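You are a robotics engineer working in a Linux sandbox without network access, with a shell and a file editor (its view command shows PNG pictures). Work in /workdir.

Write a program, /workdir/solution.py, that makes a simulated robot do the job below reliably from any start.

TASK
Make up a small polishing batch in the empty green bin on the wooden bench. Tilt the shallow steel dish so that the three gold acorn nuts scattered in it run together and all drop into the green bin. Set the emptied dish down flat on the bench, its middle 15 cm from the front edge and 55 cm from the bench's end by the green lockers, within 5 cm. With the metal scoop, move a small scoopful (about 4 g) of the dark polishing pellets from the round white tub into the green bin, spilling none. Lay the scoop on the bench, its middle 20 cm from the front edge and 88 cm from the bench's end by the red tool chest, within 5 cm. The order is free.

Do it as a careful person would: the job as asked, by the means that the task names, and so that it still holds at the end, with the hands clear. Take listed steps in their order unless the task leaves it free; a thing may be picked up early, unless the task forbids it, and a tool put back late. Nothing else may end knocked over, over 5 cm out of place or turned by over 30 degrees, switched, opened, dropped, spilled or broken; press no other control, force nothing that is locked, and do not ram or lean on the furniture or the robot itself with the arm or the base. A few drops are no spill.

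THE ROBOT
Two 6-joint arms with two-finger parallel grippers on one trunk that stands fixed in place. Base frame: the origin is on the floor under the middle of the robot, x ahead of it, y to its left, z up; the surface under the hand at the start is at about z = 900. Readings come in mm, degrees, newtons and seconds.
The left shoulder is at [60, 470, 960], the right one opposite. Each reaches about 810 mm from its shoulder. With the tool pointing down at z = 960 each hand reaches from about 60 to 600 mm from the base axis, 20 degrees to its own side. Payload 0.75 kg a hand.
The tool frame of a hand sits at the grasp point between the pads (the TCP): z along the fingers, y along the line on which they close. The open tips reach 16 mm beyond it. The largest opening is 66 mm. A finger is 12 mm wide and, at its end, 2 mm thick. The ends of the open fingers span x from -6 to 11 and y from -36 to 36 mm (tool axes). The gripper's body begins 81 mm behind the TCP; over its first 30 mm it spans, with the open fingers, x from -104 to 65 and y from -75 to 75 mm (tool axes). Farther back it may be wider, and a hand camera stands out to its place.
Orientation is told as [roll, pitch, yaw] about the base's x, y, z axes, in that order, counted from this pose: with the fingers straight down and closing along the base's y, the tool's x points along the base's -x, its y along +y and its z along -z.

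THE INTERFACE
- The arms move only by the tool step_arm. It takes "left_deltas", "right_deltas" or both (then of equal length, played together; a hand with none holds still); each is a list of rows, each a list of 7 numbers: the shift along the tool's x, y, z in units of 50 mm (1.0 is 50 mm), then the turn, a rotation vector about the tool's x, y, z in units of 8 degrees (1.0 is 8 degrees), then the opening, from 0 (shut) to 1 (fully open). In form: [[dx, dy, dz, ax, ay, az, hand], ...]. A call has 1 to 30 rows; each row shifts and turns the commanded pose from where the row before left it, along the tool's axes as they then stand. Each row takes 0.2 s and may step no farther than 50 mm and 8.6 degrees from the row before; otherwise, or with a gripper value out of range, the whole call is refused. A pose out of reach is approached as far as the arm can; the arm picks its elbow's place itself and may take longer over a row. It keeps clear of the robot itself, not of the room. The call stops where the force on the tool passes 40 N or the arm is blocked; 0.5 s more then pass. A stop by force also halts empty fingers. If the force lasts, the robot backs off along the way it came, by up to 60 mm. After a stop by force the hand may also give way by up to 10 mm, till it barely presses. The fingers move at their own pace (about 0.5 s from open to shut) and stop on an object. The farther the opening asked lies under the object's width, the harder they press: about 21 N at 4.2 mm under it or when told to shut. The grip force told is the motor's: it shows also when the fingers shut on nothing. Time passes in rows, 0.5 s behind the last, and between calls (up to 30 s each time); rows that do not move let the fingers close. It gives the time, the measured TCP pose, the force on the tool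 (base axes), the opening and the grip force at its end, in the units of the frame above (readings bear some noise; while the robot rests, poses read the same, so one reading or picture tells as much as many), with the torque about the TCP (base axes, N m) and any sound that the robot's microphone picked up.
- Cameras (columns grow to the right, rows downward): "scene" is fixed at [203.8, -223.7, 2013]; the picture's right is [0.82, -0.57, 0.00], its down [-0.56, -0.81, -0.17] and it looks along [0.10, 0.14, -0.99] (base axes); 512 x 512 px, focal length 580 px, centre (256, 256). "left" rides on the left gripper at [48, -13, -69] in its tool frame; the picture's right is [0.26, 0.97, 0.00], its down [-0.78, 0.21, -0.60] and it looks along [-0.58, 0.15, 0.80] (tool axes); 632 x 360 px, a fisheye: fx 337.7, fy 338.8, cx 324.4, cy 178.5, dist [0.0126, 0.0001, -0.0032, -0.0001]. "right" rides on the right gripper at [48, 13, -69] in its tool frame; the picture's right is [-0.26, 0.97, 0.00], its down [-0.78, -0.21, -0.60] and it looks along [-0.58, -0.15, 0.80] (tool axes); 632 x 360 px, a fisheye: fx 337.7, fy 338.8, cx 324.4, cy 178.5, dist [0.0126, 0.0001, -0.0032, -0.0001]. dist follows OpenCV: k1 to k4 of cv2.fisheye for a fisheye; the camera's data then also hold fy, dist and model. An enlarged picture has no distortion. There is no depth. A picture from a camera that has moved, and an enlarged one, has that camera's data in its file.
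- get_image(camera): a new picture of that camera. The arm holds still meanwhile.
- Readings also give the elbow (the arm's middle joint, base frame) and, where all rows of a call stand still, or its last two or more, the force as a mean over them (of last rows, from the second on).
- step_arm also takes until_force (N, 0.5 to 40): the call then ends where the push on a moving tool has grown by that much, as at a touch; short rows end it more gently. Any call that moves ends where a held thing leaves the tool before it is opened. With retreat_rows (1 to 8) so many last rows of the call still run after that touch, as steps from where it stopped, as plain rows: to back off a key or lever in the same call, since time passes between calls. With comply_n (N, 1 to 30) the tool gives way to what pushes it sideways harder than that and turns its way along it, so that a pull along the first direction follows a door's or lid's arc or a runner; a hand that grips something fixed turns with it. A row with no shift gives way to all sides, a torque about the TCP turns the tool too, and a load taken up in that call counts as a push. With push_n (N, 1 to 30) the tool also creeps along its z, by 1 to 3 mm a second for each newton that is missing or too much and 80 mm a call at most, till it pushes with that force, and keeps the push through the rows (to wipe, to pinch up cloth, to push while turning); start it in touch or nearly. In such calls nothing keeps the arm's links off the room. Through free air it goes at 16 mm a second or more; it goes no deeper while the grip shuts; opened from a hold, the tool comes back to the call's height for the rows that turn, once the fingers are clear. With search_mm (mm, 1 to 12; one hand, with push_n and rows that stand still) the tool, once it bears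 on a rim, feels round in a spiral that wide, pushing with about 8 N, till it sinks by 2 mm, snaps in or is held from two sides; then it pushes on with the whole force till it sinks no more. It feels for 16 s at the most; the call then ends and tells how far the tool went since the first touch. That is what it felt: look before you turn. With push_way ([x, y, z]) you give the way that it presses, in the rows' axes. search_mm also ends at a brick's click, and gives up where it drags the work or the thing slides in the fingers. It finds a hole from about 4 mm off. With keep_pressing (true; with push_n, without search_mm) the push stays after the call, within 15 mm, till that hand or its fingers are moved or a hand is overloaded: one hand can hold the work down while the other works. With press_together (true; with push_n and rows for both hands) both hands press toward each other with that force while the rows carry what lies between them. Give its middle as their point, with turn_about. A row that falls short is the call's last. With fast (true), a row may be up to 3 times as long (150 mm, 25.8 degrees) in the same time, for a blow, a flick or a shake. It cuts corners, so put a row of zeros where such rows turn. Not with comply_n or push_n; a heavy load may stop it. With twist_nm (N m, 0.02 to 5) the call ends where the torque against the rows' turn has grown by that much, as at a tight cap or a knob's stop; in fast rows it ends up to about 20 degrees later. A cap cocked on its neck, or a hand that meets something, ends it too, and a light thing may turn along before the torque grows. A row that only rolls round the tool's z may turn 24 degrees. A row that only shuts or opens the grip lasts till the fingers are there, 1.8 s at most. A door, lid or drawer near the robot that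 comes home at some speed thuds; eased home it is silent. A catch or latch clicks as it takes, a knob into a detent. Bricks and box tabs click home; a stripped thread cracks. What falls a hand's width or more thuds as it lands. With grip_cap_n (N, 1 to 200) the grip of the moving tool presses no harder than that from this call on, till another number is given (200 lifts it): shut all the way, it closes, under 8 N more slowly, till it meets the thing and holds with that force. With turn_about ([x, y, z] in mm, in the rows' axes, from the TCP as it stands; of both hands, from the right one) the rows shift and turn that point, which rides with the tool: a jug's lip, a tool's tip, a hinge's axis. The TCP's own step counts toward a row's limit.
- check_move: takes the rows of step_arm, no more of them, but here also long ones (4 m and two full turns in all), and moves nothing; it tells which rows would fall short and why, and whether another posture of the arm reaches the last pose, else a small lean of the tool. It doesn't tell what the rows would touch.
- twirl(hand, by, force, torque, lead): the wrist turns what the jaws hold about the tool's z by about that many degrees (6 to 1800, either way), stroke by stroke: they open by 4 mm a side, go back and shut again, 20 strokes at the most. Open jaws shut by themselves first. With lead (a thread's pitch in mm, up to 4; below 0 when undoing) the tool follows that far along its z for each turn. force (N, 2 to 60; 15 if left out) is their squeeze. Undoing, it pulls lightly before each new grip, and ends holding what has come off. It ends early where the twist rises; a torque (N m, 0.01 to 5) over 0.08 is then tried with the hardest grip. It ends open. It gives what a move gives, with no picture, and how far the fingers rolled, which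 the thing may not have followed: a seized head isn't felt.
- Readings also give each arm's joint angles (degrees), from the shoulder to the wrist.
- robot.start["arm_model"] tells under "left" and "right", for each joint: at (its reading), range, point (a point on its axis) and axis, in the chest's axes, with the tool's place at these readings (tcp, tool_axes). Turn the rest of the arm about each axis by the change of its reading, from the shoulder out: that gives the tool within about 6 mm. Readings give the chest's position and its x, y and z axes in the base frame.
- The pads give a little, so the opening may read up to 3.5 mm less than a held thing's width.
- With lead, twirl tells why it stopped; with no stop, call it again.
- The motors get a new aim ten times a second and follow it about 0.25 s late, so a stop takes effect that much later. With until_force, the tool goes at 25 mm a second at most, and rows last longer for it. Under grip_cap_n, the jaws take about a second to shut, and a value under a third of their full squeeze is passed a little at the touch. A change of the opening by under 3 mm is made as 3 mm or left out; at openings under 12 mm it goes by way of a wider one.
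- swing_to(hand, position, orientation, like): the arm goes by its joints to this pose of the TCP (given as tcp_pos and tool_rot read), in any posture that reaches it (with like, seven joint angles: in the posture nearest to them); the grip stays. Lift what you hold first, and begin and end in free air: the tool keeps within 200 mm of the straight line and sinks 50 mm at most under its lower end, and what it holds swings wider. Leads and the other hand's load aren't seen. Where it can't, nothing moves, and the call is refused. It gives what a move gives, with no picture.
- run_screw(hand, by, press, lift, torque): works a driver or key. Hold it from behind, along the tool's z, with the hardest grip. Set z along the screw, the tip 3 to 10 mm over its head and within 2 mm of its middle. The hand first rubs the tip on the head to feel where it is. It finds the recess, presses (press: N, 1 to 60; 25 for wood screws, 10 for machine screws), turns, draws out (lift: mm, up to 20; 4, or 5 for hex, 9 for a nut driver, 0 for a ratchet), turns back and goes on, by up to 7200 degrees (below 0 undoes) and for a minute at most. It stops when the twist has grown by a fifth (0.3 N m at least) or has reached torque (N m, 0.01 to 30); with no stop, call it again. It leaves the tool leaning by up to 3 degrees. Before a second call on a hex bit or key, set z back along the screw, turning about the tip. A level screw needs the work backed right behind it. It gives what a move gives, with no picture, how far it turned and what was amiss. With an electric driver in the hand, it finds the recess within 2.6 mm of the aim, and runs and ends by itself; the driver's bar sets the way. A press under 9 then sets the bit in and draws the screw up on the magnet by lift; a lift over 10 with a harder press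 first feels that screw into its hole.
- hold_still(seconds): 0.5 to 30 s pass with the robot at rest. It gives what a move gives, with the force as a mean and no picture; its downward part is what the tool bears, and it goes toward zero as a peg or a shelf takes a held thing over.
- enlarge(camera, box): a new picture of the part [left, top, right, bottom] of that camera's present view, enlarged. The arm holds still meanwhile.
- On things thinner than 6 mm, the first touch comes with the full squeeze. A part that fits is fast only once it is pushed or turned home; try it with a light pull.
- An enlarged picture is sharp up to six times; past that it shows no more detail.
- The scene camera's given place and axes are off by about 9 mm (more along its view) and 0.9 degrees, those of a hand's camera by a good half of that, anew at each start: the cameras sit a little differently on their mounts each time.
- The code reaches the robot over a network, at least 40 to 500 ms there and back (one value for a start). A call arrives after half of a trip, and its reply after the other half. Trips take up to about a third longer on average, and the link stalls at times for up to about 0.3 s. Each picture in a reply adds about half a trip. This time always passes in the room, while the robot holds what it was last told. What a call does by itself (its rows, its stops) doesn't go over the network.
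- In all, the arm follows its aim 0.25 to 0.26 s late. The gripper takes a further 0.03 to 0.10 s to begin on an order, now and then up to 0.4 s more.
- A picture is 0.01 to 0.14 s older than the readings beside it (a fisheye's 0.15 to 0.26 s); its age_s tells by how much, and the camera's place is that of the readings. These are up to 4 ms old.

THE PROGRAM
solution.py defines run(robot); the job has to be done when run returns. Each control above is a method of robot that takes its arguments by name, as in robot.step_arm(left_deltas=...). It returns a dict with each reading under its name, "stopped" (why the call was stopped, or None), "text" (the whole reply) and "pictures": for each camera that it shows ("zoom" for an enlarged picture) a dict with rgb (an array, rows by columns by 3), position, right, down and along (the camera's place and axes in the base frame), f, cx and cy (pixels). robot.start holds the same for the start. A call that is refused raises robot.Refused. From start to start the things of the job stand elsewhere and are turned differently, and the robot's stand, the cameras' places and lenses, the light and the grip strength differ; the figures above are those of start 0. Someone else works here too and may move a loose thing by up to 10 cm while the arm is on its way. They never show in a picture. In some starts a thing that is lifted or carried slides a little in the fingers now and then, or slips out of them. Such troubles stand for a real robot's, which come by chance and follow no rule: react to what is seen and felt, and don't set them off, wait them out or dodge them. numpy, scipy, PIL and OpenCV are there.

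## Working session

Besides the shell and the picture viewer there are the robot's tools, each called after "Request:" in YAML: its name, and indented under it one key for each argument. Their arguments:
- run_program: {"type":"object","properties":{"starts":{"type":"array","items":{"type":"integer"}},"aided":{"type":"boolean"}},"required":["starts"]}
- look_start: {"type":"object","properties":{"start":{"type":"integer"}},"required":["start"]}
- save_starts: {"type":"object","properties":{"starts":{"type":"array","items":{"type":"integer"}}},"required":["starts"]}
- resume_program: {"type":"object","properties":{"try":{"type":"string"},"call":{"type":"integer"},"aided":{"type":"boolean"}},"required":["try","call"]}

Start 0 reads:
clock: 0.0
left_tcp_pos: [300.4, 470.1, 1157.9]
left_tool_rot: [-0.1, 0.5, -0.1]
left_contact_force: [-1.3, 0.0, 0.1]
left_torque: [0.0, 0.03, 0.06]
left_width: 66.0
left_grip_force: 0.0
left_joint angles: [-0.1, -19.2, 0.0, 90.8, 0.1, 108.9, -0.2]
left_elbow: [17.8, 470.1, 1263.0]
right_tcp_pos: [300.6, -470.8, 1158.4]
right_tool_rot: [-0.1, 0.3, 0.1]
right_contact_force: [-1.0, 0.0, -0.2]
right_torque: [0.01, 0.05, -0.01]
right_width: 66.0
right_grip_force: 0.1
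right_joint angles: [-0.1, -19.2, 0.0, 90.7, -0.1, 108.9, -0.2]
right_elbow: [17.0, -470.1, 1262.8]
chest position: [-0.0, -0.0, 960.0]
chest axes: [[1.0, 0.0, 0.0], [0.0, 1.0, 0.0], [0.0, 0.0, 1.0]]
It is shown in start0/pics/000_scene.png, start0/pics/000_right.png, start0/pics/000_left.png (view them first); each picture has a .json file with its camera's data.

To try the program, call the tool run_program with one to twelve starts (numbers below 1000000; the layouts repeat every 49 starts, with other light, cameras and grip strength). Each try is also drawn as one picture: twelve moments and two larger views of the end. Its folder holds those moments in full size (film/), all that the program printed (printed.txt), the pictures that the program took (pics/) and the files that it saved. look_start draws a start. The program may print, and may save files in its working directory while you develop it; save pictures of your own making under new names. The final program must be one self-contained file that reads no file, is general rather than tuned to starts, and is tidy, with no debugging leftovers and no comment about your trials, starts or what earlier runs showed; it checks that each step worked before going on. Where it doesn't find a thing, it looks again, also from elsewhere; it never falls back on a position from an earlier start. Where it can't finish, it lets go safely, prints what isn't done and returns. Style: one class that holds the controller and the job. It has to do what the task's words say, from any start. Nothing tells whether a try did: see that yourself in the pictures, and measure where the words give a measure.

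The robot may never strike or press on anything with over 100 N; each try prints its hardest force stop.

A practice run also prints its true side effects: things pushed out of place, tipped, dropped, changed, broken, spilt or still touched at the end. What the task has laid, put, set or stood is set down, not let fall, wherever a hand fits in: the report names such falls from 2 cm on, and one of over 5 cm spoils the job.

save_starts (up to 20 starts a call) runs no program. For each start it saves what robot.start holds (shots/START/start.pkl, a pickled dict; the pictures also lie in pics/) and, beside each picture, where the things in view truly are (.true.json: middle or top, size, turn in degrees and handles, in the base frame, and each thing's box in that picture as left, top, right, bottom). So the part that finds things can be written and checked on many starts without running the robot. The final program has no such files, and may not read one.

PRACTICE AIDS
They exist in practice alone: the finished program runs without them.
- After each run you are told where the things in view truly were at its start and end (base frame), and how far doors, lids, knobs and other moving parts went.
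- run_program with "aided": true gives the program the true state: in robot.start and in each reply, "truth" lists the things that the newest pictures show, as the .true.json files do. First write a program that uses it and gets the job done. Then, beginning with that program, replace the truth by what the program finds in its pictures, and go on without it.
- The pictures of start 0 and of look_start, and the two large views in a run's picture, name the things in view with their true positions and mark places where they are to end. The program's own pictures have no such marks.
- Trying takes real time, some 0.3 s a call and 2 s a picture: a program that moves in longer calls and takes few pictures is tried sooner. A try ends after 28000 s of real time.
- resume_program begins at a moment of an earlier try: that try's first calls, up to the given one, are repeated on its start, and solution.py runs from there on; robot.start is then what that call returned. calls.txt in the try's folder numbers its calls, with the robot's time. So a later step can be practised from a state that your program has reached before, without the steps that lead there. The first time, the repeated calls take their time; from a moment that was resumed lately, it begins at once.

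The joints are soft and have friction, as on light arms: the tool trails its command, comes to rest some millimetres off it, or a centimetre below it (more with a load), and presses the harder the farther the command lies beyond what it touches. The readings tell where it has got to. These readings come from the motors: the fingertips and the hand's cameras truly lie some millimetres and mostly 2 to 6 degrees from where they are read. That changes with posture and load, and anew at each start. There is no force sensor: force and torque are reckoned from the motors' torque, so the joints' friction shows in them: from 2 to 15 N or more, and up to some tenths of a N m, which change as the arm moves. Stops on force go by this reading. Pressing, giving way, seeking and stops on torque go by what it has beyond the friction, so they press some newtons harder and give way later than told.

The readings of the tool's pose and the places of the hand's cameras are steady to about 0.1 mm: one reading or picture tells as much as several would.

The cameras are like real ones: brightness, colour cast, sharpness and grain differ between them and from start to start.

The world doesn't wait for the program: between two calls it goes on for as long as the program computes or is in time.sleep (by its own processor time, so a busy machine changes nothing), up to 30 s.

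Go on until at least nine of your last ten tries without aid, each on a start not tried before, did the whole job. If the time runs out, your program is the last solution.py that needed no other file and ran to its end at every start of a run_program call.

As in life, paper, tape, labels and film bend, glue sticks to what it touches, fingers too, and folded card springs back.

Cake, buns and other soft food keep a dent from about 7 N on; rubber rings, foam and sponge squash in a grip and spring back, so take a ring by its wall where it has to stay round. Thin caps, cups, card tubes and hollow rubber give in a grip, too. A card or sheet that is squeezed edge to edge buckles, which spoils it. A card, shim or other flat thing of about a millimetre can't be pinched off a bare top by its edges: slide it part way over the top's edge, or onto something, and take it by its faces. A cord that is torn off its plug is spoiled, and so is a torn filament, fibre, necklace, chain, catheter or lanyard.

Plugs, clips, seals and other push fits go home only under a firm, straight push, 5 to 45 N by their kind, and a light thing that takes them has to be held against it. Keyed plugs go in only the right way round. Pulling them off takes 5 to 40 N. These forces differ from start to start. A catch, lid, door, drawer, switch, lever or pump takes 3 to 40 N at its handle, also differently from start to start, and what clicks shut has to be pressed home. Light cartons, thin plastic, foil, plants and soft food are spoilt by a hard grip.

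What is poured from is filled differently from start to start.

```bash
cd /workdir; ls -laR . | head -50; cat start0/pics/*.json; nproc; free -g; python3 -c "import cv2, numpy, scipy; print(cv2.__version__, numpy.__version__, scipy.__version__)"; pip list 2>/dev/null
```

```text
.:
total 16
drwxr-xr-x  4 agent agent 4096 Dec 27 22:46 .
drwxr-xr-x 22 root  root  4096 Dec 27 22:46 ..
drwxr-xr-x  2 agent agent 4096 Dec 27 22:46 pics
drwxr-xr-x  3 agent agent 4096 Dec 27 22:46 start0

./pics:
total 8
drwxr-xr-x 2 agent agent 4096 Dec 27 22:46 .
drwxr-xr-x 4 agent agent 4096 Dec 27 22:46 ..

./start0:
total 12
drwxr-xr-x 3 agent agent 4096 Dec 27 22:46 .
drwxr-xr-x 4 agent agent 4096 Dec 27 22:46 ..
drwxr-xr-x 2 agent agent 4096 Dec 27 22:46 pics

./start0/pics:
total 972
drwxr-xr-x 2 agent agent   4096 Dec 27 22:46 .
drwxr-xr-x 3 agent agent   4096 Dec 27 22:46 ..
-rw-r--r-- 1 agent agent    273 Jan  1  1970 000_left.json
-rw-r--r-- 1 agent agent 290945 Jan  1  1970 000_left.png
-rw-r--r-- 1 agent agent    274 Jan  1  1970 000_right.json
-rw-r--r-- 1 agent agent 268968 Jan  1  1970 000_right.png
-rw-r--r-- 1 agent agent    196 Jan  1  1970 000_scene.json
-rw-r--r-- 1 agent agent 408411 Jan  1  1970 000_scene.png
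{"position": [253.5, 458.1, 1227.6], "right": [-0.2531, 0.9674, 0.0017], "down": [0.7815, 0.2035, 0.5898], "along": [0.5702, 0.1506, -0.8076], "f": 337.7, "cx": 324.4, "cy": 178.5, "fy": 338.8, "dist": [0.0126, 0.0001, -0.0032, -0.0001], "model": "fisheye", "age_s": 0.184}{"position": [253.5, -458.4, 1227.1], "right": [0.2564, 0.9665, -0.0021], "down": [0.779, -0.2054, 0.5924], "along": [0.5722, -0.1536, -0.8056], "f": 337.7, "cx": 324.4, "cy": 178.5, "fy": 338.8, "dist": [0.0126, 0.0001, -0.0032, -0.0001], "model": "fisheye", "age_s": 0.18}{"position": [203.8, -223.7, 2013.0], "right": [0.8194, -0.5732, 0.0], "down": [-0.565, -0.8078, -0.1681], "along": [0.0963, 0.1377, -0.9858], "f": 580.5, "cx": 256.0, "cy": 256.0, "age_s": 0.044}2
               total        used        free      shared  buff/cache   available
Mem:               3           0           3           0           0           3
Swap:              0           0           0
4.12.0 2.3.5 1.16.1
```

View /workdir/start0/pics/000_scene.png

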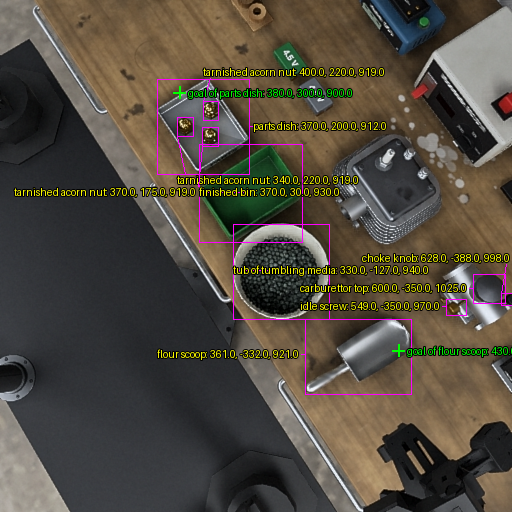

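View /workdir/start0/pics/000_right.png

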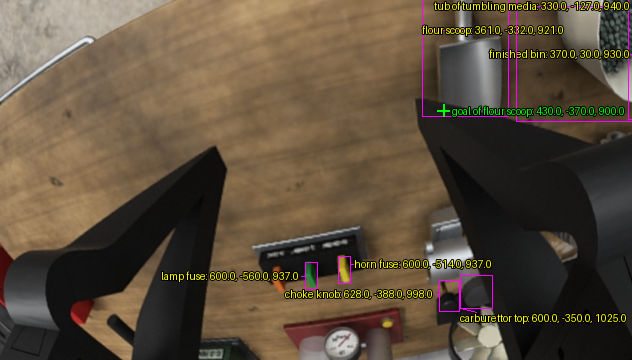

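View /workdir/start0/pics/000_left.png

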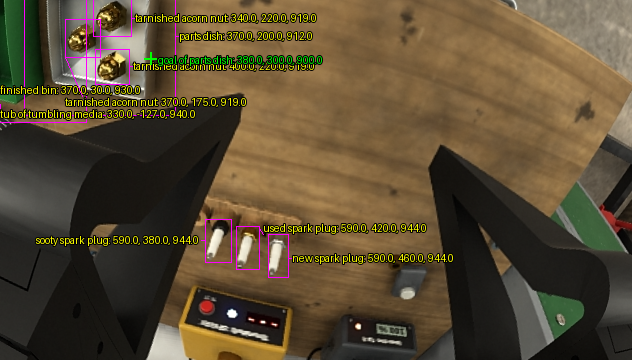

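Request:
save_starts:
  starts: [0,1,2,3,4,5,6,7,8,9,10,11,12,13,14,15,16,17,18,19]

```text
shots/0: start.pkl, pics/000_scene.true.json, pics/000_right.true.json, pics/000_left.true.json
shots/1: start.pkl, pics/000_scene.true.json, pics/000_right.true.json, pics/000_left.true.json
shots/2: start.pkl, pics/000_scene.true.json, pics/000_right.true.json, pics/000_left.true.json
shots/3: start.pkl, pics/000_scene.true.json, pics/000_right.true.json, pics/000_left.true.json
shots/4: start.pkl, pics/000_scene.true.json, pics/000_right.true.json, pics/000_left.true.json
shots/5: start.pkl, pics/000_scene.true.json, pics/000_right.true.json, pics/000_left.true.json
shots/6: start.pkl, pics/000_scene.true.json, pics/000_right.true.json, pics/000_left.true.json
shots/7: start.pkl, pics/000_scene.true.json, pics/000_right.true.json, pics/000_left.true.json
shots/8: start.pkl, pics/000_scene.true.json, pics/000_right.true.json, pics/000_left.true.json
shots/9: start.pkl, pics/000_scene.true.json, pics/000_right.true.json, pics/000_left.true.json
shots/10: start.pkl, pics/000_scene.true.json, pics/000_right.true.json, pics/000_left.true.json
shots/11: start.pkl, pics/000_scene.true.json, pics/000_right.true.json, pics/000_left.true.json
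shots/12: start.pkl, pics/000_scene.true.json, pics/000_right.true.json, pics/000_left.true.json
shots/13: start.pkl, pics/000_scene.true.json, pics/000_right.true.json, pics/000_left.true.json
shots/14: start.pkl, pics/000_scene.true.json, pics/000_right.true.json, pics/000_left.true.json
shots/15: start.pkl, pics/000_scene.true.json, pics/000_right.true.json, pics/000_left.true.json
shots/16: start.pkl, pics/000_scene.true.json, pics/000_right.true.json, pics/000_left.true.json
shots/17: start.pkl, pics/000_scene.true.json, pics/000_right.true.json, pics/000_left.true.json
shots/18: start.pkl, pics/000_scene.true.json, pics/000_right.true.json, pics/000_left.true.json
shots/19: start.pkl, pics/000_scene.true.json, pics/000_right.true.json, pics/000_left.true.json
```

Request:
look_start:
  start: 1

```text
clock: 0.0
left_tcp_pos: [300.3, 470.3, 1158.3]
left_tool_rot: [-0.1, 0.4, -0.1]
left_contact_force: [-0.1, 0.0, -0.6]
left_torque: [0.04, 0.0, 0.0]
left_width: 66.1
left_grip_force: 0.1
left_joint angles: [-0.1, -19.3, 0.0, 90.8, 0.1, 108.9, -0.2]
left_elbow: [17.0, 470.0, 1263.0]
right_tcp_pos: [300.9, -470.5, 1158.2]
right_tool_rot: [-0.1, 0.3, 0.2]
right_contact_force: [-0.4, 0.0, 0.6]
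right_torque: [-0.04, 0.05, -0.01]
right_width: 66.1
right_grip_force: 0.0
right_joint angles: [0.0, -19.2, 0.0, 90.8, -0.1, 108.8, -0.2]
right_elbow: [17.0, -470.1, 1263.0]
chest position: [0.1, -0.0, 959.9]
chest axes: [[1.0, 0.0, 0.0], [0.0, 1.0, 0.0], [0.0, 0.0, 1.0]]
pictures: runs/002_start1/pics/000_scene.png, runs/002_start1/pics/000_right.png, runs/002_start1/pics/000_left.png
```

Request:
save_starts:
  starts: [20,21,22,23,24,25,26,27,28,29,30,31,32,33,34,35,36,37,38,39]

```text
shots/20: start.pkl, pics/000_scene.true.json, pics/000_right.true.json, pics/000_left.true.json
shots/21: start.pkl, pics/000_scene.true.json, pics/000_right.true.json, pics/000_left.true.json
shots/22: start.pkl, pics/000_scene.true.json, pics/000_right.true.json, pics/000_left.true.json
shots/23: start.pkl, pics/000_scene.true.json, pics/000_right.true.json, pics/000_left.true.json
shots/24: start.pkl, pics/000_scene.true.json, pics/000_right.true.json, pics/000_left.true.json
shots/25: start.pkl, pics/000_scene.true.json, pics/000_right.true.json, pics/000_left.true.json
shots/26: start.pkl, pics/000_scene.true.json, pics/000_right.true.json, pics/000_left.true.json
shots/27: start.pkl, pics/000_scene.true.json, pics/000_right.true.json, pics/000_left.true.json
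shots/28: start.pkl, pics/000_scene.true.json, pics/000_right.true.json, pics/000_left.true.json
shots/29: start.pkl, pics/000_scene.true.json, pics/000_right.true.json, pics/000_left.true.json
shots/30: start.pkl, pics/000_scene.true.json, pics/000_right.true.json, pics/000_left.true.json
shots/31: start.pkl, pics/000_scene.true.json, pics/000_right.true.json, pics/000_left.true.json
shots/32: start.pkl, pics/000_scene.true.json, pics/000_right.true.json, pics/000_left.true.json
shots/33: start.pkl, pics/000_scene.true.json, pics/000_right.true.json, pics/000_left.true.json
shots/34: start.pkl, pics/000_scene.true.json, pics/000_right.true.json, pics/000_left.true.json
shots/35: start.pkl, pics/000_scene.true.json, pics/000_right.true.json, pics/000_left.true.json
shots/36: start.pkl, pics/000_scene.true.json, pics/000_right.true.json, pics/000_left.true.json
shots/37: start.pkl, pics/000_scene.true.json, pics/000_right.true.json, pics/000_left.true.json
shots/38: start.pkl, pics/000_scene.true.json, pics/000_right.true.json, pics/000_left.true.json
shots/39: start.pkl, pics/000_scene.true.json, pics/000_right.true.json, pics/000_left.true.json
```

Request:
save_starts:
  starts: [40,41,42,43,44,45,46,47,48,49,50,51,52,53,54,55,56,57,58,59]

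```text
shots/40: start.pkl, pics/000_scene.true.json, pics/000_right.true.json, pics/000_left.true.json
shots/41: start.pkl, pics/000_scene.true.json, pics/000_right.true.json, pics/000_left.true.json
shots/42: start.pkl, pics/000_scene.true.json, pics/000_right.true.json, pics/000_left.true.json
shots/43: start.pkl, pics/000_scene.true.json, pics/000_right.true.json, pics/000_left.true.json
shots/44: start.pkl, pics/000_scene.true.json, pics/000_right.true.json, pics/000_left.true.json
shots/45: start.pkl, pics/000_scene.true.json, pics/000_right.true.json, pics/000_left.true.json
shots/46: start.pkl, pics/000_scene.true.json, pics/000_right.true.json, pics/000_left.true.json
shots/47: start.pkl, pics/000_scene.true.json, pics/000_right.true.json, pics/000_left.true.json
shots/48: start.pkl, pics/000_scene.true.json, pics/000_right.true.json, pics/000_left.true.json
shots/49: start.pkl, pics/000_scene.true.json, pics/000_right.true.json, pics/000_left.true.json
shots/50: start.pkl, pics/000_scene.true.json, pics/000_right.true.json, pics/000_left.true.json
shots/51: start.pkl, pics/000_scene.true.json, pics/000_right.true.json, pics/000_left.true.json
shots/52: start.pkl, pics/000_scene.true.json, pics/000_right.true.json, pics/000_left.true.json
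shots/53: start.pkl, pics/000_scene.true.json, pics/000_right.true.json, pics/000_left.true.json
shots/54: start.pkl, pics/000_scene.true.json, pics/000_right.true.json, pics/000_left.true.json
shots/55: start.pkl, pics/000_scene.true.json, pics/000_right.true.json, pics/000_left.true.json
shots/56: start.pkl, pics/000_scene.true.json, pics/000_right.true.json, pics/000_left.true.json
shots/57: start.pkl, pics/000_scene.true.json, pics/000_right.true.json, pics/000_left.true.json
shots/58: start.pkl, pics/000_scene.true.json, pics/000_right.true.json, pics/000_left.true.json
shots/59: start.pkl, pics/000_scene.true.json, pics/000_right.true.json, pics/000_left.true.json
```

```bash
cd /workdir; cat shots/0/pics/000_scene.true.json; echo; cat shots/0/pics/000_left.true.json; python3 -c "
import pickle
s=pickle.load(open('shots/0/start.pkl','rb'))
for k,v in s.items():
    if k=='pictures':
        for c,p in v.items(): print(c,{a:(b if a!='rgb' else b.shape) for a,b in p.items()})
    else: print(k,repr(v))
"
```

```text
{"time_s": 0.0, "things": [{"name": "parts dish", "centre": [370.0, 200.0, 912.0], "size": [120.0, 150.0, 25.0], "yaw": 0.0, "tilt": 0, "foot_top_z": [900.0, 925.0], "box": [157, 79, 249, 174]}, {"name": "finished bin", "centre": [370.0, 30.0, 930.0], "size": [110.0, 160.0, 60.0], "yaw": 90.0, "tilt": 0, "foot_top_z": [900.0, 960.0], "box": [199, 144, 302, 242]}, {"name": "tarnished acorn nut", "centre": [340.0, 220.0, 919.0], "size": [34.0, 29.0, 31.0], "yaw": 0.0, "tilt": 0, "foot_top_z": [904.0, 935.0], "box": [177, 117, 193, 136]}, {"name": "tarnished acorn nut", "centre": [370.0, 175.0, 919.0], "size": [34.0, 29.0, 31.0], "yaw": 0.0, "tilt": 0, "foot_top_z": [904.0, 935.0], "box": [202, 127, 218, 146]}, {"name": "tarnished acorn nut", "centre": [400.0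, 220.0, 919.0], "size": [34.0, 29.0, 31.0], "yaw": 0.0, "tilt": 0, "foot_top_z": [904.0, 935.0], "box": [203, 101, 218, 120]}, {"name": "main bench top", "top": [630.0, -200.0, 900.0], "size": [2040.0, 740.0], "yaw": -90.0}, {"name": "flour scoop", "centre": [361.0, -332.0, 921.0], "size": [219.0, 75.0, 41.0], "yaw": 177.0, "tilt": 0, "foot_top_z": [900.0, 941.0], "handles": [[296.0, -330.0, 925.0]], "box": [305, 319, 411, 394]}, {"name": "tub of tumbling media", "centre": [330.0, -127.0, 940.0], "size": [170.0, 166.0, 80.0], "yaw": 92.0, "tilt": 0, "foot_top_z": [900.0, 980.0], "box": [233, 224, 329, 319]}, {"name": "idle screw", "centre": [549.0, -350.0, 970.0], "handles": [[547.0, -350.0, 970.0]], "moves": "turns", "axis": [1.0, 0.0, 0.0], "pivot": [560.0, -350.0, 970.0], "now": 0.0, "shut_open": [0.0, 180.0], "box": [446, 299, 466, 315]}, {"name": "carburettor top", "centre": [600.0, -350.0, 1025.0], "size": [48.0, 48.0, 20.0], "yaw": -90.0, "tilt": 0, "foot_top_z": [1015.0, 1035.0], "box": [473, 274, 505, 303]}, {"name": "new spark plug", "centre": [590.0, 460.0, 944.0], "size": [23.0, 20.0, 72.0], "yaw": 0.0, "tilt": 0, "foot_top_z": [908.0, 980.0]}, {"name": "used spark plug", "centre": [590.0, 420.0, 944.0], "size": [23.0, 20.0, 72.0], "yaw": 0.0, "tilt": 0, "foot_top_z": [908.0, 980.0]}, {"name": "horn fuse", "centre": [600.0, -514.0, 937.0], "size": [9.0, 29.0, 36.0], "yaw": -90.0, "tilt": 0, "foot_top_z": [919.0, 955.0]}, {"name": "choke knob", "centre": [628.0, -388.0, 998.0], "handles": [[628.0, -388.0, 1008.0]], "moves": "slides", "axis": [0.0, 0.0, 1.0], "now": -0.0, "shut_open": [0.0, 15.0], "box": [501, 293, 512, 305]}, {"name": "sooty spark plug", "centre": [590.0, 380.0, 944.0], "size": [23.0, 20.0, 72.0], "yaw": 0.0, "tilt": 0, "foot_top_z": [908.0,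 980.0]}, {"name": "lamp fuse", "centre": [600.0, -560.0, 937.0], "size": [9.0, 29.0, 36.0], "yaw": -90.0, "tilt": 0, "foot_top_z": [919.0, 955.0]}]}
{"time_s": 0.0, "things": [{"name": "parts dish", "centre": [370.0, 200.0, 912.0], "size": [120.0, 150.0, 25.0], "yaw": 0.0, "tilt": 0, "foot_top_z": [900.0, 925.0], "box": [24, -45, 175, 115]}, {"name": "finished bin", "centre": [370.0, 30.0, 930.0], "size": [110.0, 160.0, 60.0], "yaw": 90.0, "tilt": 0, "foot_top_z": [900.0, 960.0], "box": [-60, -76, 86, 122]}, {"name": "tarnished acorn nut", "centre": [340.0, 220.0, 919.0], "size": [34.0, 29.0, 31.0], "yaw": 0.0, "tilt": 0, "foot_top_z": [904.0, 935.0], "box": [93, -2, 131, 36]}, {"name": "tarnished acorn nut", "centre": [370.0, 175.0, 919.0], "size": [34.0, 29.0, 31.0], "yaw": 0.0, "tilt": 0, "foot_top_z": [904.0, 935.0], "box": [65, 19, 100, 57]}, {"name": "tarnished acorn nut", "centre": [400.0, 220.0, 919.0], "size": [34.0, 29.0, 31.0], "yaw": 0.0, "tilt": 0, "foot_top_z": [904.0, 935.0], "box": [95, 49, 129, 84]}, {"name": "main bench top", "top": [630.0, -200.0, 900.0], "size": [2040.0, 740.0], "yaw": -90.0}, {"name": "flour scoop", "centre": [361.0, -332.0, 921.0], "size": [219.0, 75.0, 41.0], "yaw": 177.0, "tilt": 0, "foot_top_z": [900.0, 941.0], "handles": [[296.0, -330.0, 925.0]]}, {"name": "tub of tumbling media", "centre": [330.0, -127.0, 940.0], "size": [170.0, 166.0, 80.0], "yaw": 92.0, "tilt": 0, "foot_top_z": [900.0, 980.0], "box": [-51, -42, -5, 65]}, {"name": "idle screw", "centre": [549.0, -350.0, 970.0], "handles": [[547.0, -350.0, 970.0]], "moves": "turns", "axis": [1.0, 0.0, 0.0], "pivot": [560.0, -350.0, 970.0], "now": 0.0, "shut_open": [0.0, 180.0]}, {"name": "carburettor top", "centre": [600.0, -350.0, 1025.0], "size": [48.0, 48.0, 20.0], "yaw": -90.0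, "tilt": 0, "foot_top_z": [1015.0, 1035.0]}, {"name": "new spark plug", "centre": [590.0, 460.0, 944.0], "size": [23.0, 20.0, 72.0], "yaw": 0.0, "tilt": 0, "foot_top_z": [908.0, 980.0], "box": [268, 234, 288, 277]}, {"name": "used spark plug", "centre": [590.0, 420.0, 944.0], "size": [23.0, 20.0, 72.0], "yaw": 0.0, "tilt": 0, "foot_top_z": [908.0, 980.0], "box": [236, 226, 259, 269]}, {"name": "horn fuse", "centre": [600.0, -514.0, 937.0], "size": [9.0, 29.0, 36.0], "yaw": -90.0, "tilt": 0, "foot_top_z": [919.0, 955.0]}, {"name": "choke knob", "centre": [628.0, -388.0, 998.0], "handles": [[628.0, -388.0, 1008.0]], "moves": "slides", "axis": [0.0, 0.0, 1.0], "now": -0.0, "shut_open": [0.0, 15.0]}, {"name": "sooty spark plug", "centre": [590.0, 380.0, 944.0], "size": [23.0, 20.0, 72.0], "yaw": 0.0, "tilt": 0, "foot_top_z": [908.0, 980.0], "box": [205, 219, 231, 262]}, {"name": "lamp fuse", "centre": [600.0, -560.0, 937.0], "size": [9.0, 29.0, 36.0], "yaw": -90.0, "tilt": 0, "foot_top_z": [919.0, 955.0]}]}stopped None
text 'clock: 0.0\nleft_tcp_pos: [300.4, 470.1, 1157.9]\nleft_tool_rot: [-0.1, 0.5, -0.1]\nleft_contact_force: [-1.3, 0.0, 0.1]\nleft_torque: [0.0, 0.03, 0.06]\nleft_width: 66.0\nleft_grip_force: 0.0\nleft_joint angles: [-0.1, -19.2, 0.0, 90.8, 0.1, 108.9, -0.2]\nleft_elbow: [17.8, 470.1, 1263.0]\nright_tcp_pos: [300.6, -470.8, 1158.4]\nright_tool_rot: [-0.1, 0.3, 0.1]\nright_contact_force: [-1.0, 0.0, -0.2]\nright_torque: [0.01, 0.05, -0.01]\nright_width: 66.0\nright_grip_force: 0.1\nright_joint angles: [-0.1, -19.2, 0.0, 90.7, -0.1, 108.9, -0.2]\nright_elbow: [17.0, -470.1, 1262.8]\nchest position: [-0.0, -0.0, 960.0]\nchest axes: [[1.0, 0.0, 0.0], [0.0, 1.0, 0.0], [0.0, 0.0, 1.0]]'
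clock 0.0
left_tcp_pos [300.4, 470.1, 1157.9]
left_tool_rot [-0.1, 0.5, -0.1]
left_contact_force [-1.3, 0.0, 0.1]
left_torque [0.0, 0.03, 0.06]
left_width 66.0
left_grip_force 0.0
left_joint angles [-0.1, -19.2, 0.0, 90.8, 0.1, 108.9, -0.2]
left_elbow [17.8, 470.1, 1263.0]
right_tcp_pos [300.6, -470.8, 1158.4]
right_tool_rot [-0.1, 0.3, 0.1]
right_contact_force [-1.0, 0.0, -0.2]
right_torque [0.01, 0.05, -0.01]
right_width 66.0
right_grip_force 0.1
right_joint angles [-0.1, -19.2, 0.0, 90.7, -0.1, 108.9, -0.2]
right_elbow [17.0, -470.1, 1262.8]
chest position [-0.0, -0.0, 960.0]
chest axes [[1.0, 0.0, 0.0], [0.0, 1.0, 0.0], [0.0, 0.0, 1.0]]
scene {'position': array([ 203.8, -223.7, 2013. ]), 'right': array([ 0.8194, -0.5732,  0.    ]), 'down': array([-0.565 , -0.8078, -0.1681]), 'along': array([ 0.0963,  0.1377, -0.9858]), 'f': 580.5, 'cx': 256.0, 'cy': 256.0, 'age_s': 0.044, 'rgb': (512, 512, 3)}
right {'position': array([ 253.5, -458.4, 1227.1]), 'right': array([ 0.2564,  0.9665, -0.0021]), 'down': array([ 0.779 , -0.2054,  0.5924]), 'along': array([ 0.5722, -0.1536, -0.8056]), 'f': 337.7, 'cx': 324.4, 'cy': 178.5, 'fy': 338.8, 'dist': array([ 0.0126,  0.0001, -0.0032, -0.0001]), 'model': 'fisheye', 'age_s': 0.18, 'rgb': (360, 632, 3)}
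left {'position': array([ 253.5,  458.1, 1227.6]), 'right': array([-0.2531,  0.9674,  0.0017]), 'down': array([0.7815, 0.2035, 0.5898]), 'along': array([ 0.5702,  0.1506, -0.8076]), 'f': 337.7, 'cx': 324.4, 'cy': 178.5, 'fy': 338.8, 'dist': array([ 0.0126,  0.0001, -0.0032, -0.0001]), 'model': 'fisheye', 'age_s': 0.184, 'rgb': (360, 632, 3)}
arm_model {'left': {'at': [-0.11, -19.2, 0.0, 90.82, 0.1, 108.9, -0.2], 'range': [[-175.0, 175.0], [-104.0, 70.0], [0.0, 0.0], [2.0, 178.0], [-175.0, 175.0], [-105.0, 126.0], [-175.0, 175.0]], 'point': [[60.0, 470.0, -48.0], [60.0, 470.0, 0.0], [60.0, 470.0, 0.0], [17.6, 469.9, 302.9], [207.4, 470.3, 366.0], [302.3, 470.5, 397.5], [301.3, 470.3, 292.8]], 'axis': [[0.0, 0.0, -1.0], [-0.0019, 1.0, 0.0], [0.0, 0.0, 0.0], [-0.0019, 1.0, 0.0], [-0.949, -0.0018, -0.3153], [-0.0014, 1.0, -0.0016], [0.0091, 0.0016, 1.0]], 'slides': [False, False, False, False, False, False, False], 'tcp': [300.5, 470.1, 197.8], 'tool_axes': [[-1.0, 0.0013, 0.0083], [0.0013, 1.0, -0.0016], [-0.0083, -0.0016, -1.0]]}, 'right': {'at': [-0.08, -19.24, 0.0, 90.71, -0.12, 108.87, -0.22], 'range': [[-175.0, 175.0], [-104.0, 70.0], [0.0, 0.0], [2.0, 178.0], [-175.0, 175.0], [-105.0, 126.0], [-175.0, 175.0]], 'point': [[60.0, -470.0, -48.1], [60.0, -470.0, 0.0], [60.0, -470.0, 0.0], [17.4, -469.9, 302.9], [207.0, -470.2, 366.4], [301.8, -470.3, 398.2], [301.2, -470.5, 293.4]], 'axis': [[0.0, 0.0, 1.0], [0.0013, 1.0, 0.0], [0.0, 0.0, 0.0], [0.0013, 1.0, 0.0], [0.9482, -0.0012, 0.3177], [0.002, 1.0, -0.002], [-0.006, -0.002, -1.0]], 'slides': [False, False, False, False, False, False, False], 'tcp': [300.7, -470.7, 198.4], 'tool_axes': [[-1.0, -0.001, 0.0052], [-0.001, 1.0, -0.002], [-0.0052, -0.002, -1.0]]}}
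```

View /workdir/runs/002_start1/pics/000_scene.png

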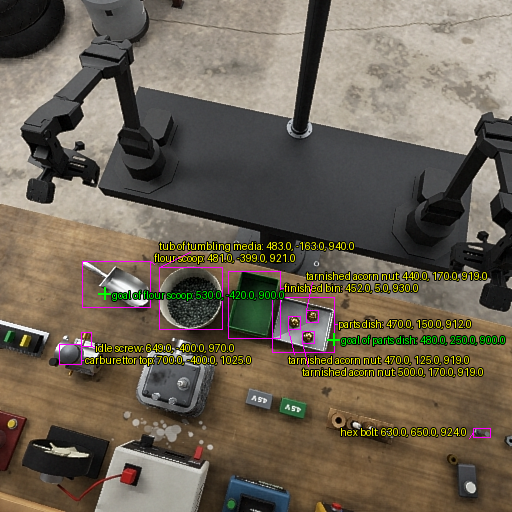

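```bash
cd /workdir; mkdir -p dev; cat > dev/tab.py <<'E'
import json,pickle,numpy as np
from PIL import Image, ImageDraw
for s in range(60):
    t=json.load(open(f'shots/{s}/pics/000_scene.true.json'))['things']
    st=pickle.load(open(f'shots/{s}/start.pkl','rb'))
    d={}
    for x in t: d.setdefault(x['name'],x)
    def f(n):
        if n not in d: return '-'
        x=d[n]; c=x.get('centre',x.get('top')); return f"({c[0]:4.0f},{c[1]:4.0f},{c[2]:3.0f}|{x['yaw']:4.0f})"
    p=st['pictures']['scene']
    print(s,'bench',f('main bench top'),'dish',f('parts dish'),'bin',f('finished bin'),'tub',f('tub of tumbling media'),'scoop',f('flour scoop'),'cam',np.round(p['position']),round(p['f']),p['rgb'].shape[:2])
for k in range(5):
    im=Image.new('RGB',(512*4,512*3))
    for i in range(12):
        s=k*12+i
        st=pickle.load(open(f'shots/{s}/start.pkl','rb'))
        a=Image.fromarray(st['pictures']['scene']['rgb']); ImageDraw.Draw(a).text((5,5),str(s),fill=(255,255,0))
        im.paste(a,(512*(i%4),512*(i//4)))
    im.save(f'dev/sheet{k}.png')
E
python3 dev/tab.py
```

```text
0 bench ( 630,-200,900| -90) dish ( 370, 200,912|   0) bin ( 370,  30,930|  90) tub ( 330,-127,940|  92) scoop ( 361,-332,921| 177) cam [ 204. -224. 2013.] 580 (512, 512)
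1 bench ( 730,-250,900| -90) dish ( 470, 150,912|   0) bin ( 452,   5,930| -89) tub ( 483,-163,940|-170) scoop ( 481,-399,921|-105) cam [ 667.   76. 2058.] 406 (512, 512)
2 bench ( 730,-150,900| -90) dish ( 470, 250,912|   0) bin ( 418,  83,930| -77) tub ( 456,-106,940|  85) scoop ( 511,-379,921| -41) cam [ 438.  228. 2058.] 521 (512, 512)
3 bench ( 630,-200,900| -90) dish ( 370, 200,912|   0) bin ( 322,  41,930|  95) tub ( 329,-144,940|-167) scoop ( 372,-387,921| -49) cam [ 368. -169. 2076.] 604 (512, 512)
4 bench ( 630,-200,900| -90) dish ( 370, 200,912|   0) bin ( 389,  54,930| -91) tub ( 339,-138,940|  10) scoop ( 333,-329,921| -16) cam [ 351. -110. 2036.] 568 (512, 512)
5 bench ( 680,-150,900| -90) dish ( 420, 250,912|   0) bin ( 402,  68,930|  93) tub ( 400,-109,940|  89) scoop ( 419,-359,921| -96) cam [ 243. -102. 2077.] 575 (512, 512)
6 bench ( 730,-150,900| -90) dish ( 470, 250,912|   0) bin ( 470,  80,930|  90) tub ( 479, -96,940| -79) scoop ( 532,-316,921| 179) cam [ 695.  118. 2016.] 425 (512, 512)
7 bench ( 680,-200,900| -90) dish ( 420, 200,912|   0) bin ( 420,  30,930|  90) tub ( 349,-127,940| -88) scoop ( 374,-342,921|-141) cam [ 425.  163. 2031.] 542 (512, 512)
8 bench ( 680,-200,900| -90) dish ( 420, 200,912|   0) bin ( 392,  42,930| 102) tub ( 431,-141,940|  92) scoop ( 417,-442,921| 121) cam [ 220. -127. 2114.] 559 (512, 512)
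9 bench ( 730,-200,900| -90) dish ( 470, 200,912|   0) bin ( 430,  33,930| -82) tub ( 448,-153,940|  95) scoop ( 521,-349,921| -32) cam [ 614.   14. 2032.] 408 (512, 512)
10 bench ( 680,-150,900| -90) dish ( 420, 250,912|   0) bin ( 426, 103,930| -90) tub ( 400, -97,940|  92) scoop ( 380,-378,921| -41) cam [ 595.  -80. 2044.] 514 (512, 512)
11 bench ( 630,-250,900| -90) dish ( 370, 150,912|   0) bin ( 320, -28,930| -85) tub ( 325,-194,940|-179) scoop ( 361,-457,921| 138) cam [ 290. -112. 2122.] 531 (512, 512)
12 bench ( 730,-250,900| -90) dish ( 470, 150,912|   0) bin ( 470, -20,930|  90) tub ( 470,-190,940|   0) scoop ( 427,-387,921|  -1) cam [ 190. -100. 2028.] 609 (512, 512)
13 bench ( 630,-200,900| -90) dish ( 370, 200,912|   0) bin ( 380,  48,930| -95) tub ( 380,-126,940| 178) scoop ( 342,-434,921|  29) cam [ 436. -198. 2080.] 604 (512, 512)
14 bench ( 730,-250,900| -90) dish ( 470, 150,912|   0) bin ( 454, -27,930|  84) tub ( 428,-210,940|  -2) scoop ( 544,-456,921| -55) cam [ 643. -159. 2094.] 581 (512, 512)
15 bench ( 730,-200,900| -90) dish ( 470, 200,912|   0) bin ( 454,  50,930|  92) tub ( 484,-127,940|  93) scoop ( 411,-445,921| -79) cam [ 628. -205. 2076.] 547 (512, 512)
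16 bench ( 730,-250,900| -90) dish ( 470, 150,912|   0) bin ( 429, -19,930|  95) tub ( 470,-190,940|   0) scoop ( 573,-457,921|  86) cam [ 342.  160. 2121.] 570 (512, 512)
17 bench ( 630,-250,900| -90) dish ( 370, 150,912|   0) bin ( 370, -20,930|  90) tub ( 382,-182,940|  -3) scoop ( 398,-365,921| 155) cam [ 569. -147. 2023.] 581 (512, 512)
18 bench ( 730,-150,900| -90) dish ( 470, 250,912|   0) bin ( 470,  80,930|  90) tub ( 417, -77,940|  89) scoop ( 434,-311,921|  23) cam [ 546.   13. 2026.] 564 (512, 512)
19 bench ( 680,-250,900| -90) dish ( 420, 150,912|   0) bin ( 442, -15,930| -94) tub ( 404,-179,940|  86) scoop ( 484,-428,921| 101) cam [ 483.  113. 2102.] 628 (512, 512)
20 bench ( 730,-200,900| -90) dish ( 470, 200,912|   0) bin ( 493,  34,930| -94) tub ( 431,-145,940|  16) scoop ( 420,-412,921|-125) cam [ 301.  230. 2072.] 567 (512, 512)
21 bench ( 630,-200,900| -90) dish ( 370, 200,912|   0) bin ( 370,  30,930|  90) tub ( 297,-134,940|   2) scoop ( 410,-384,921| -27) cam [  41.  140. 2038.] 440 (512, 512)
22 bench ( 680,-250,900| -90) dish ( 420, 150,912|   0) bin ( 415,   1,930| -91) tub ( 376,-187,940|  85) scoop ( 444,-502,921|-141) cam [ 107.  113. 2100.] 584 (512, 512)
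23 bench ( 680,-200,900| -90) dish ( 420, 200,912|   0) bin ( 420,  30,930|  90) tub ( 358,-150,940|  86) scoop ( 378,-437,921|-111) cam [  51.  153. 2070.] 602 (512, 512)
24 bench ( 680,-200,900| -90) dish ( 420, 200,912|   0) bin ( 381,  39,930|  94) tub ( 430,-153,940|  87) scoop ( 400,-432,921|-174) cam [ 639.  -58. 2035.] 417 (512, 512)
25 bench ( 680,-200,900| -90) dish ( 420, 200,912|   0) bin ( 420,  30,930|  90) tub ( 433,-139,940|  88) scoop ( 431,-416,921|-120) cam [  72.   22. 2070.] 416 (512, 512)
26 bench - dish ( 420, 200,912|   0) bin ( 407,  39,930| -82) tub ( 429,-151,940|  95) scoop ( 439,-405,921| -37) cam [ 598.  280. 2016.] 499 (512, 512)
27 bench ( 630,-150,900| -90) dish ( 370, 250,912|   0) bin ( 399,  91,930|  94) tub ( 307, -92,940|  -6) scoop ( 419,-347,921| -62) cam [ 293.   86. 2075.] 542 (512, 512)
28 bench ( 630,-150,900| -90) dish ( 370, 250,912|   0) bin ( 299,  91,930| -96) tub ( 376, -79,940|-177) scoop ( 318,-357,921|  54) cam [ 167. -369. 2001.] 453 (512, 512)
29 bench ( 630,-150,900| -90) dish ( 370, 250,912|   0) bin ( 370,  80,930|  90) tub ( 370, -77,940|  93) scoop ( 304,-340,921| -60) cam [ -59.   26. 2015.] 411 (512, 512)
30 bench ( 730,-250,900| -90) dish ( 470, 150,912|   0) bin ( 460,   4,930|  88) tub ( 458,-190,940|-172) scoop ( 488,-485,921|  68) cam [  96. -282. 2078.] 533 (512, 512)
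31 bench - dish ( 420, 200,912|   0) bin ( 420,  30,930|  90) tub ( 341,-142,940|  87) scoop ( 439,-360,921|-100) cam [ 314.  275. 2050.] 572 (512, 512)
32 bench - dish ( 370, 200,912|   0) bin ( 370,  30,930|  90) tub ( 390,-144,940|  92) scoop ( 390,-374,921|   5) cam [ 429.  339. 1968.] 548 (512, 512)
33 bench ( 730,-200,900| -90) dish ( 470, 200,912|   0) bin ( 470,  30,930|  90) tub ( 475,-123,940| 180) scoop ( 456,-397,921|  99) cam [ 214.    9. 2088.] 585 (512, 512)
34 bench ( 730,-200,900| -90) dish ( 470, 200,912|   0) bin ( 471,  19,930|  88) tub ( 470,-140,940|   0) scoop ( 442,-418,921| -99) cam [ 221.   29. 2096.] 607 (512, 512)
35 bench ( 630,-250,900| -90) dish ( 370, 150,912|   0) bin ( 370, -20,930|  90) tub ( 381,-198,940|  95) scoop ( 367,-387,921| 156) cam [ 457.  250. 2036.] 608 (512, 512)
36 bench ( 730,-200,900| -90) dish ( 470, 200,912|   0) bin ( 456,  23,930|  88) tub ( 485,-145,940| 175) scoop ( 447,-404,921| -26) cam [ 426.  124. 2082.] 547 (512, 512)
37 bench ( 680,-250,900| -90) dish ( 420, 150,912|   0) bin ( 420, -20,930|  90) tub ( 379,-190,940| 170) scoop ( 454,-492,921|-142) cam [ 696. -182. 2069.] 459 (512, 512)
38 bench ( 630,-250,900| -90) dish ( 370, 150,912|   0) bin ( 370, -20,930|  90) tub ( 370,-190,940|   0) scoop ( 450,-475,921| 112) cam [ 354.   85. 2133.] 597 (512, 512)
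39 bench ( 680,-150,900| -90) dish ( 420, 250,912|   0) bin ( 420,  80,930|  90) tub ( 420, -90,940|   0) scoop ( 437,-280,921|-154) cam [ 222.  -82. 2036.] 590 (512, 512)
40 bench ( 730,-200,900| -90) dish ( 470, 200,912|   0) bin ( 483,  35,930| -77) tub ( 475,-151,940|  84) scoop ( 455,-414,921| -93) cam [ 478.  240. 2066.] 548 (512, 512)
41 bench ( 630,-150,900| -90) dish ( 370, 250,912|   0) bin ( 346,  80,930| 103) tub ( 363,-100,940| -83) scoop ( 391,-410,921| 152) cam [ 547.  134. 2051.] 564 (512, 512)
42 bench ( 730,-200,900| -90) dish ( 470, 200,912|   0) bin ( 397,  17,930|  93) tub ( 470,-140,940|   0) scoop ( 437,-400,921| 145) cam [ 422.  157. 2078.] 539 (512, 512)
43 bench ( 680,-150,900| -90) dish ( 420, 250,912|   0) bin ( 420,  80,930|  90) tub ( 413, -83,940| -95) scoop ( 465,-355,921| 150) cam [ 454.  -63. 2051.] 546 (512, 512)
44 bench ( 680,-200,900| -90) dish ( 420, 200,912|   0) bin ( 438,  28,930| -84) tub ( 420,-140,940|   0) scoop ( 453,-432,921|  56) cam [ 570.  123. 2080.] 435 (512, 512)
45 bench ( 630,-250,900| -90) dish ( 370, 150,912|   0) bin ( 392, -39,930|  85) tub ( 337,-200,940|-180) scoop ( 330,-471,921|  58) cam [  27.  260. 2052.] 703 (512, 512)
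46 bench ( 680,-200,900| -90) dish ( 420, 200,912|   0) bin ( 407,  22,930| 109) tub ( 413,-158,940|  93) scoop ( 418,-383,921|-138) cam [ 346.  347. 2022.] 560 (512, 512)
47 bench ( 680,-250,900| -90) dish ( 420, 150,912|   0) bin ( 420, -20,930|  90) tub ( 372,-183,940|  -5) scoop ( 332,-429,921| 101) cam [ 544.   -3. 2084.] 567 (512, 512)
48 bench ( 730,-150,900| -90) dish ( 470, 250,912|   0) bin ( 470,  80,930|  90) tub ( 405, -88,940| -93) scoop ( 438,-337,921|  41) cam [ 418.   18. 2050.] 515 (512, 512)
49 bench ( 630,-200,900| -90) dish ( 370, 200,912|   0) bin ( 370,  30,930|  90) tub ( 330,-127,940|  92) scoop ( 361,-332,921| 177) cam [  10. -233. 1972.] 511 (512, 512)
50 bench ( 730,-250,900| -90) dish ( 470, 150,912|   0) bin ( 452,   5,930| -89) tub ( 483,-163,940|-170) scoop ( 481,-399,921|-105) cam [ 488. -319. 2052.] 576 (512, 512)
51 bench ( 730,-150,900| -90) dish ( 470, 250,912|   0) bin ( 418,  83,930| -77) tub ( 456,-106,940|  85) scoop ( 511,-379,921| -41) cam [ 462.   86. 2081.] 539 (512, 512)
52 bench ( 630,-200,900| -90) dish ( 370, 200,912|   0) bin ( 322,  41,930|  95) tub ( 329,-144,940|-167) scoop ( 372,-387,921| -49) cam [ 366.   39. 2088.] 574 (512, 512)
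53 bench ( 630,-200,900| -90) dish ( 370, 200,912|   0) bin ( 389,  54,930| -91) tub ( 339,-138,940|  10) scoop ( 333,-329,921| -16) cam [  82.  -45. 2024.] 537 (512, 512)
54 bench ( 680,-150,900| -90) dish ( 420, 250,912|   0) bin ( 402,  68,930|  93) tub ( 400,-109,940|  89) scoop ( 419,-359,921| -96) cam [ 283. -166. 2070.] 537 (512, 512)
55 bench ( 730,-150,900| -90) dish ( 470, 250,912|   0) bin ( 470,  80,930|  90) tub ( 479, -96,940| -79) scoop ( 532,-316,921| 179) cam [ 374.   34. 2059.] 578 (512, 512)
56 bench ( 680,-200,900| -90) dish ( 420, 200,912|   0) bin ( 420,  30,930|  90) tub ( 349,-127,940| -88) scoop ( 374,-342,921|-141) cam [ 279.  -85. 2051.] 592 (512, 512)
57 bench ( 680,-200,900| -90) dish ( 420, 200,912|   0) bin ( 392,  42,930| 102) tub ( 431,-141,940|  92) scoop ( 417,-442,921| 121) cam [ 434.   -7. 2118.] 577 (512, 512)
58 bench ( 730,-200,900| -90) dish ( 470, 200,912|   0) bin ( 430,  33,930| -82) tub ( 448,-153,940|  95) scoop ( 521,-349,921| -32) cam [ 318.  -23. 2052.] 579 (512, 512)
59 bench ( 680,-150,900| -90) dish ( 420, 250,912|   0) bin ( 426, 103,930| -90) tub ( 400, -97,940|  92) scoop ( 380,-378,921| -41) cam [ 256.  -68. 2084.] 514 (512, 512)
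```

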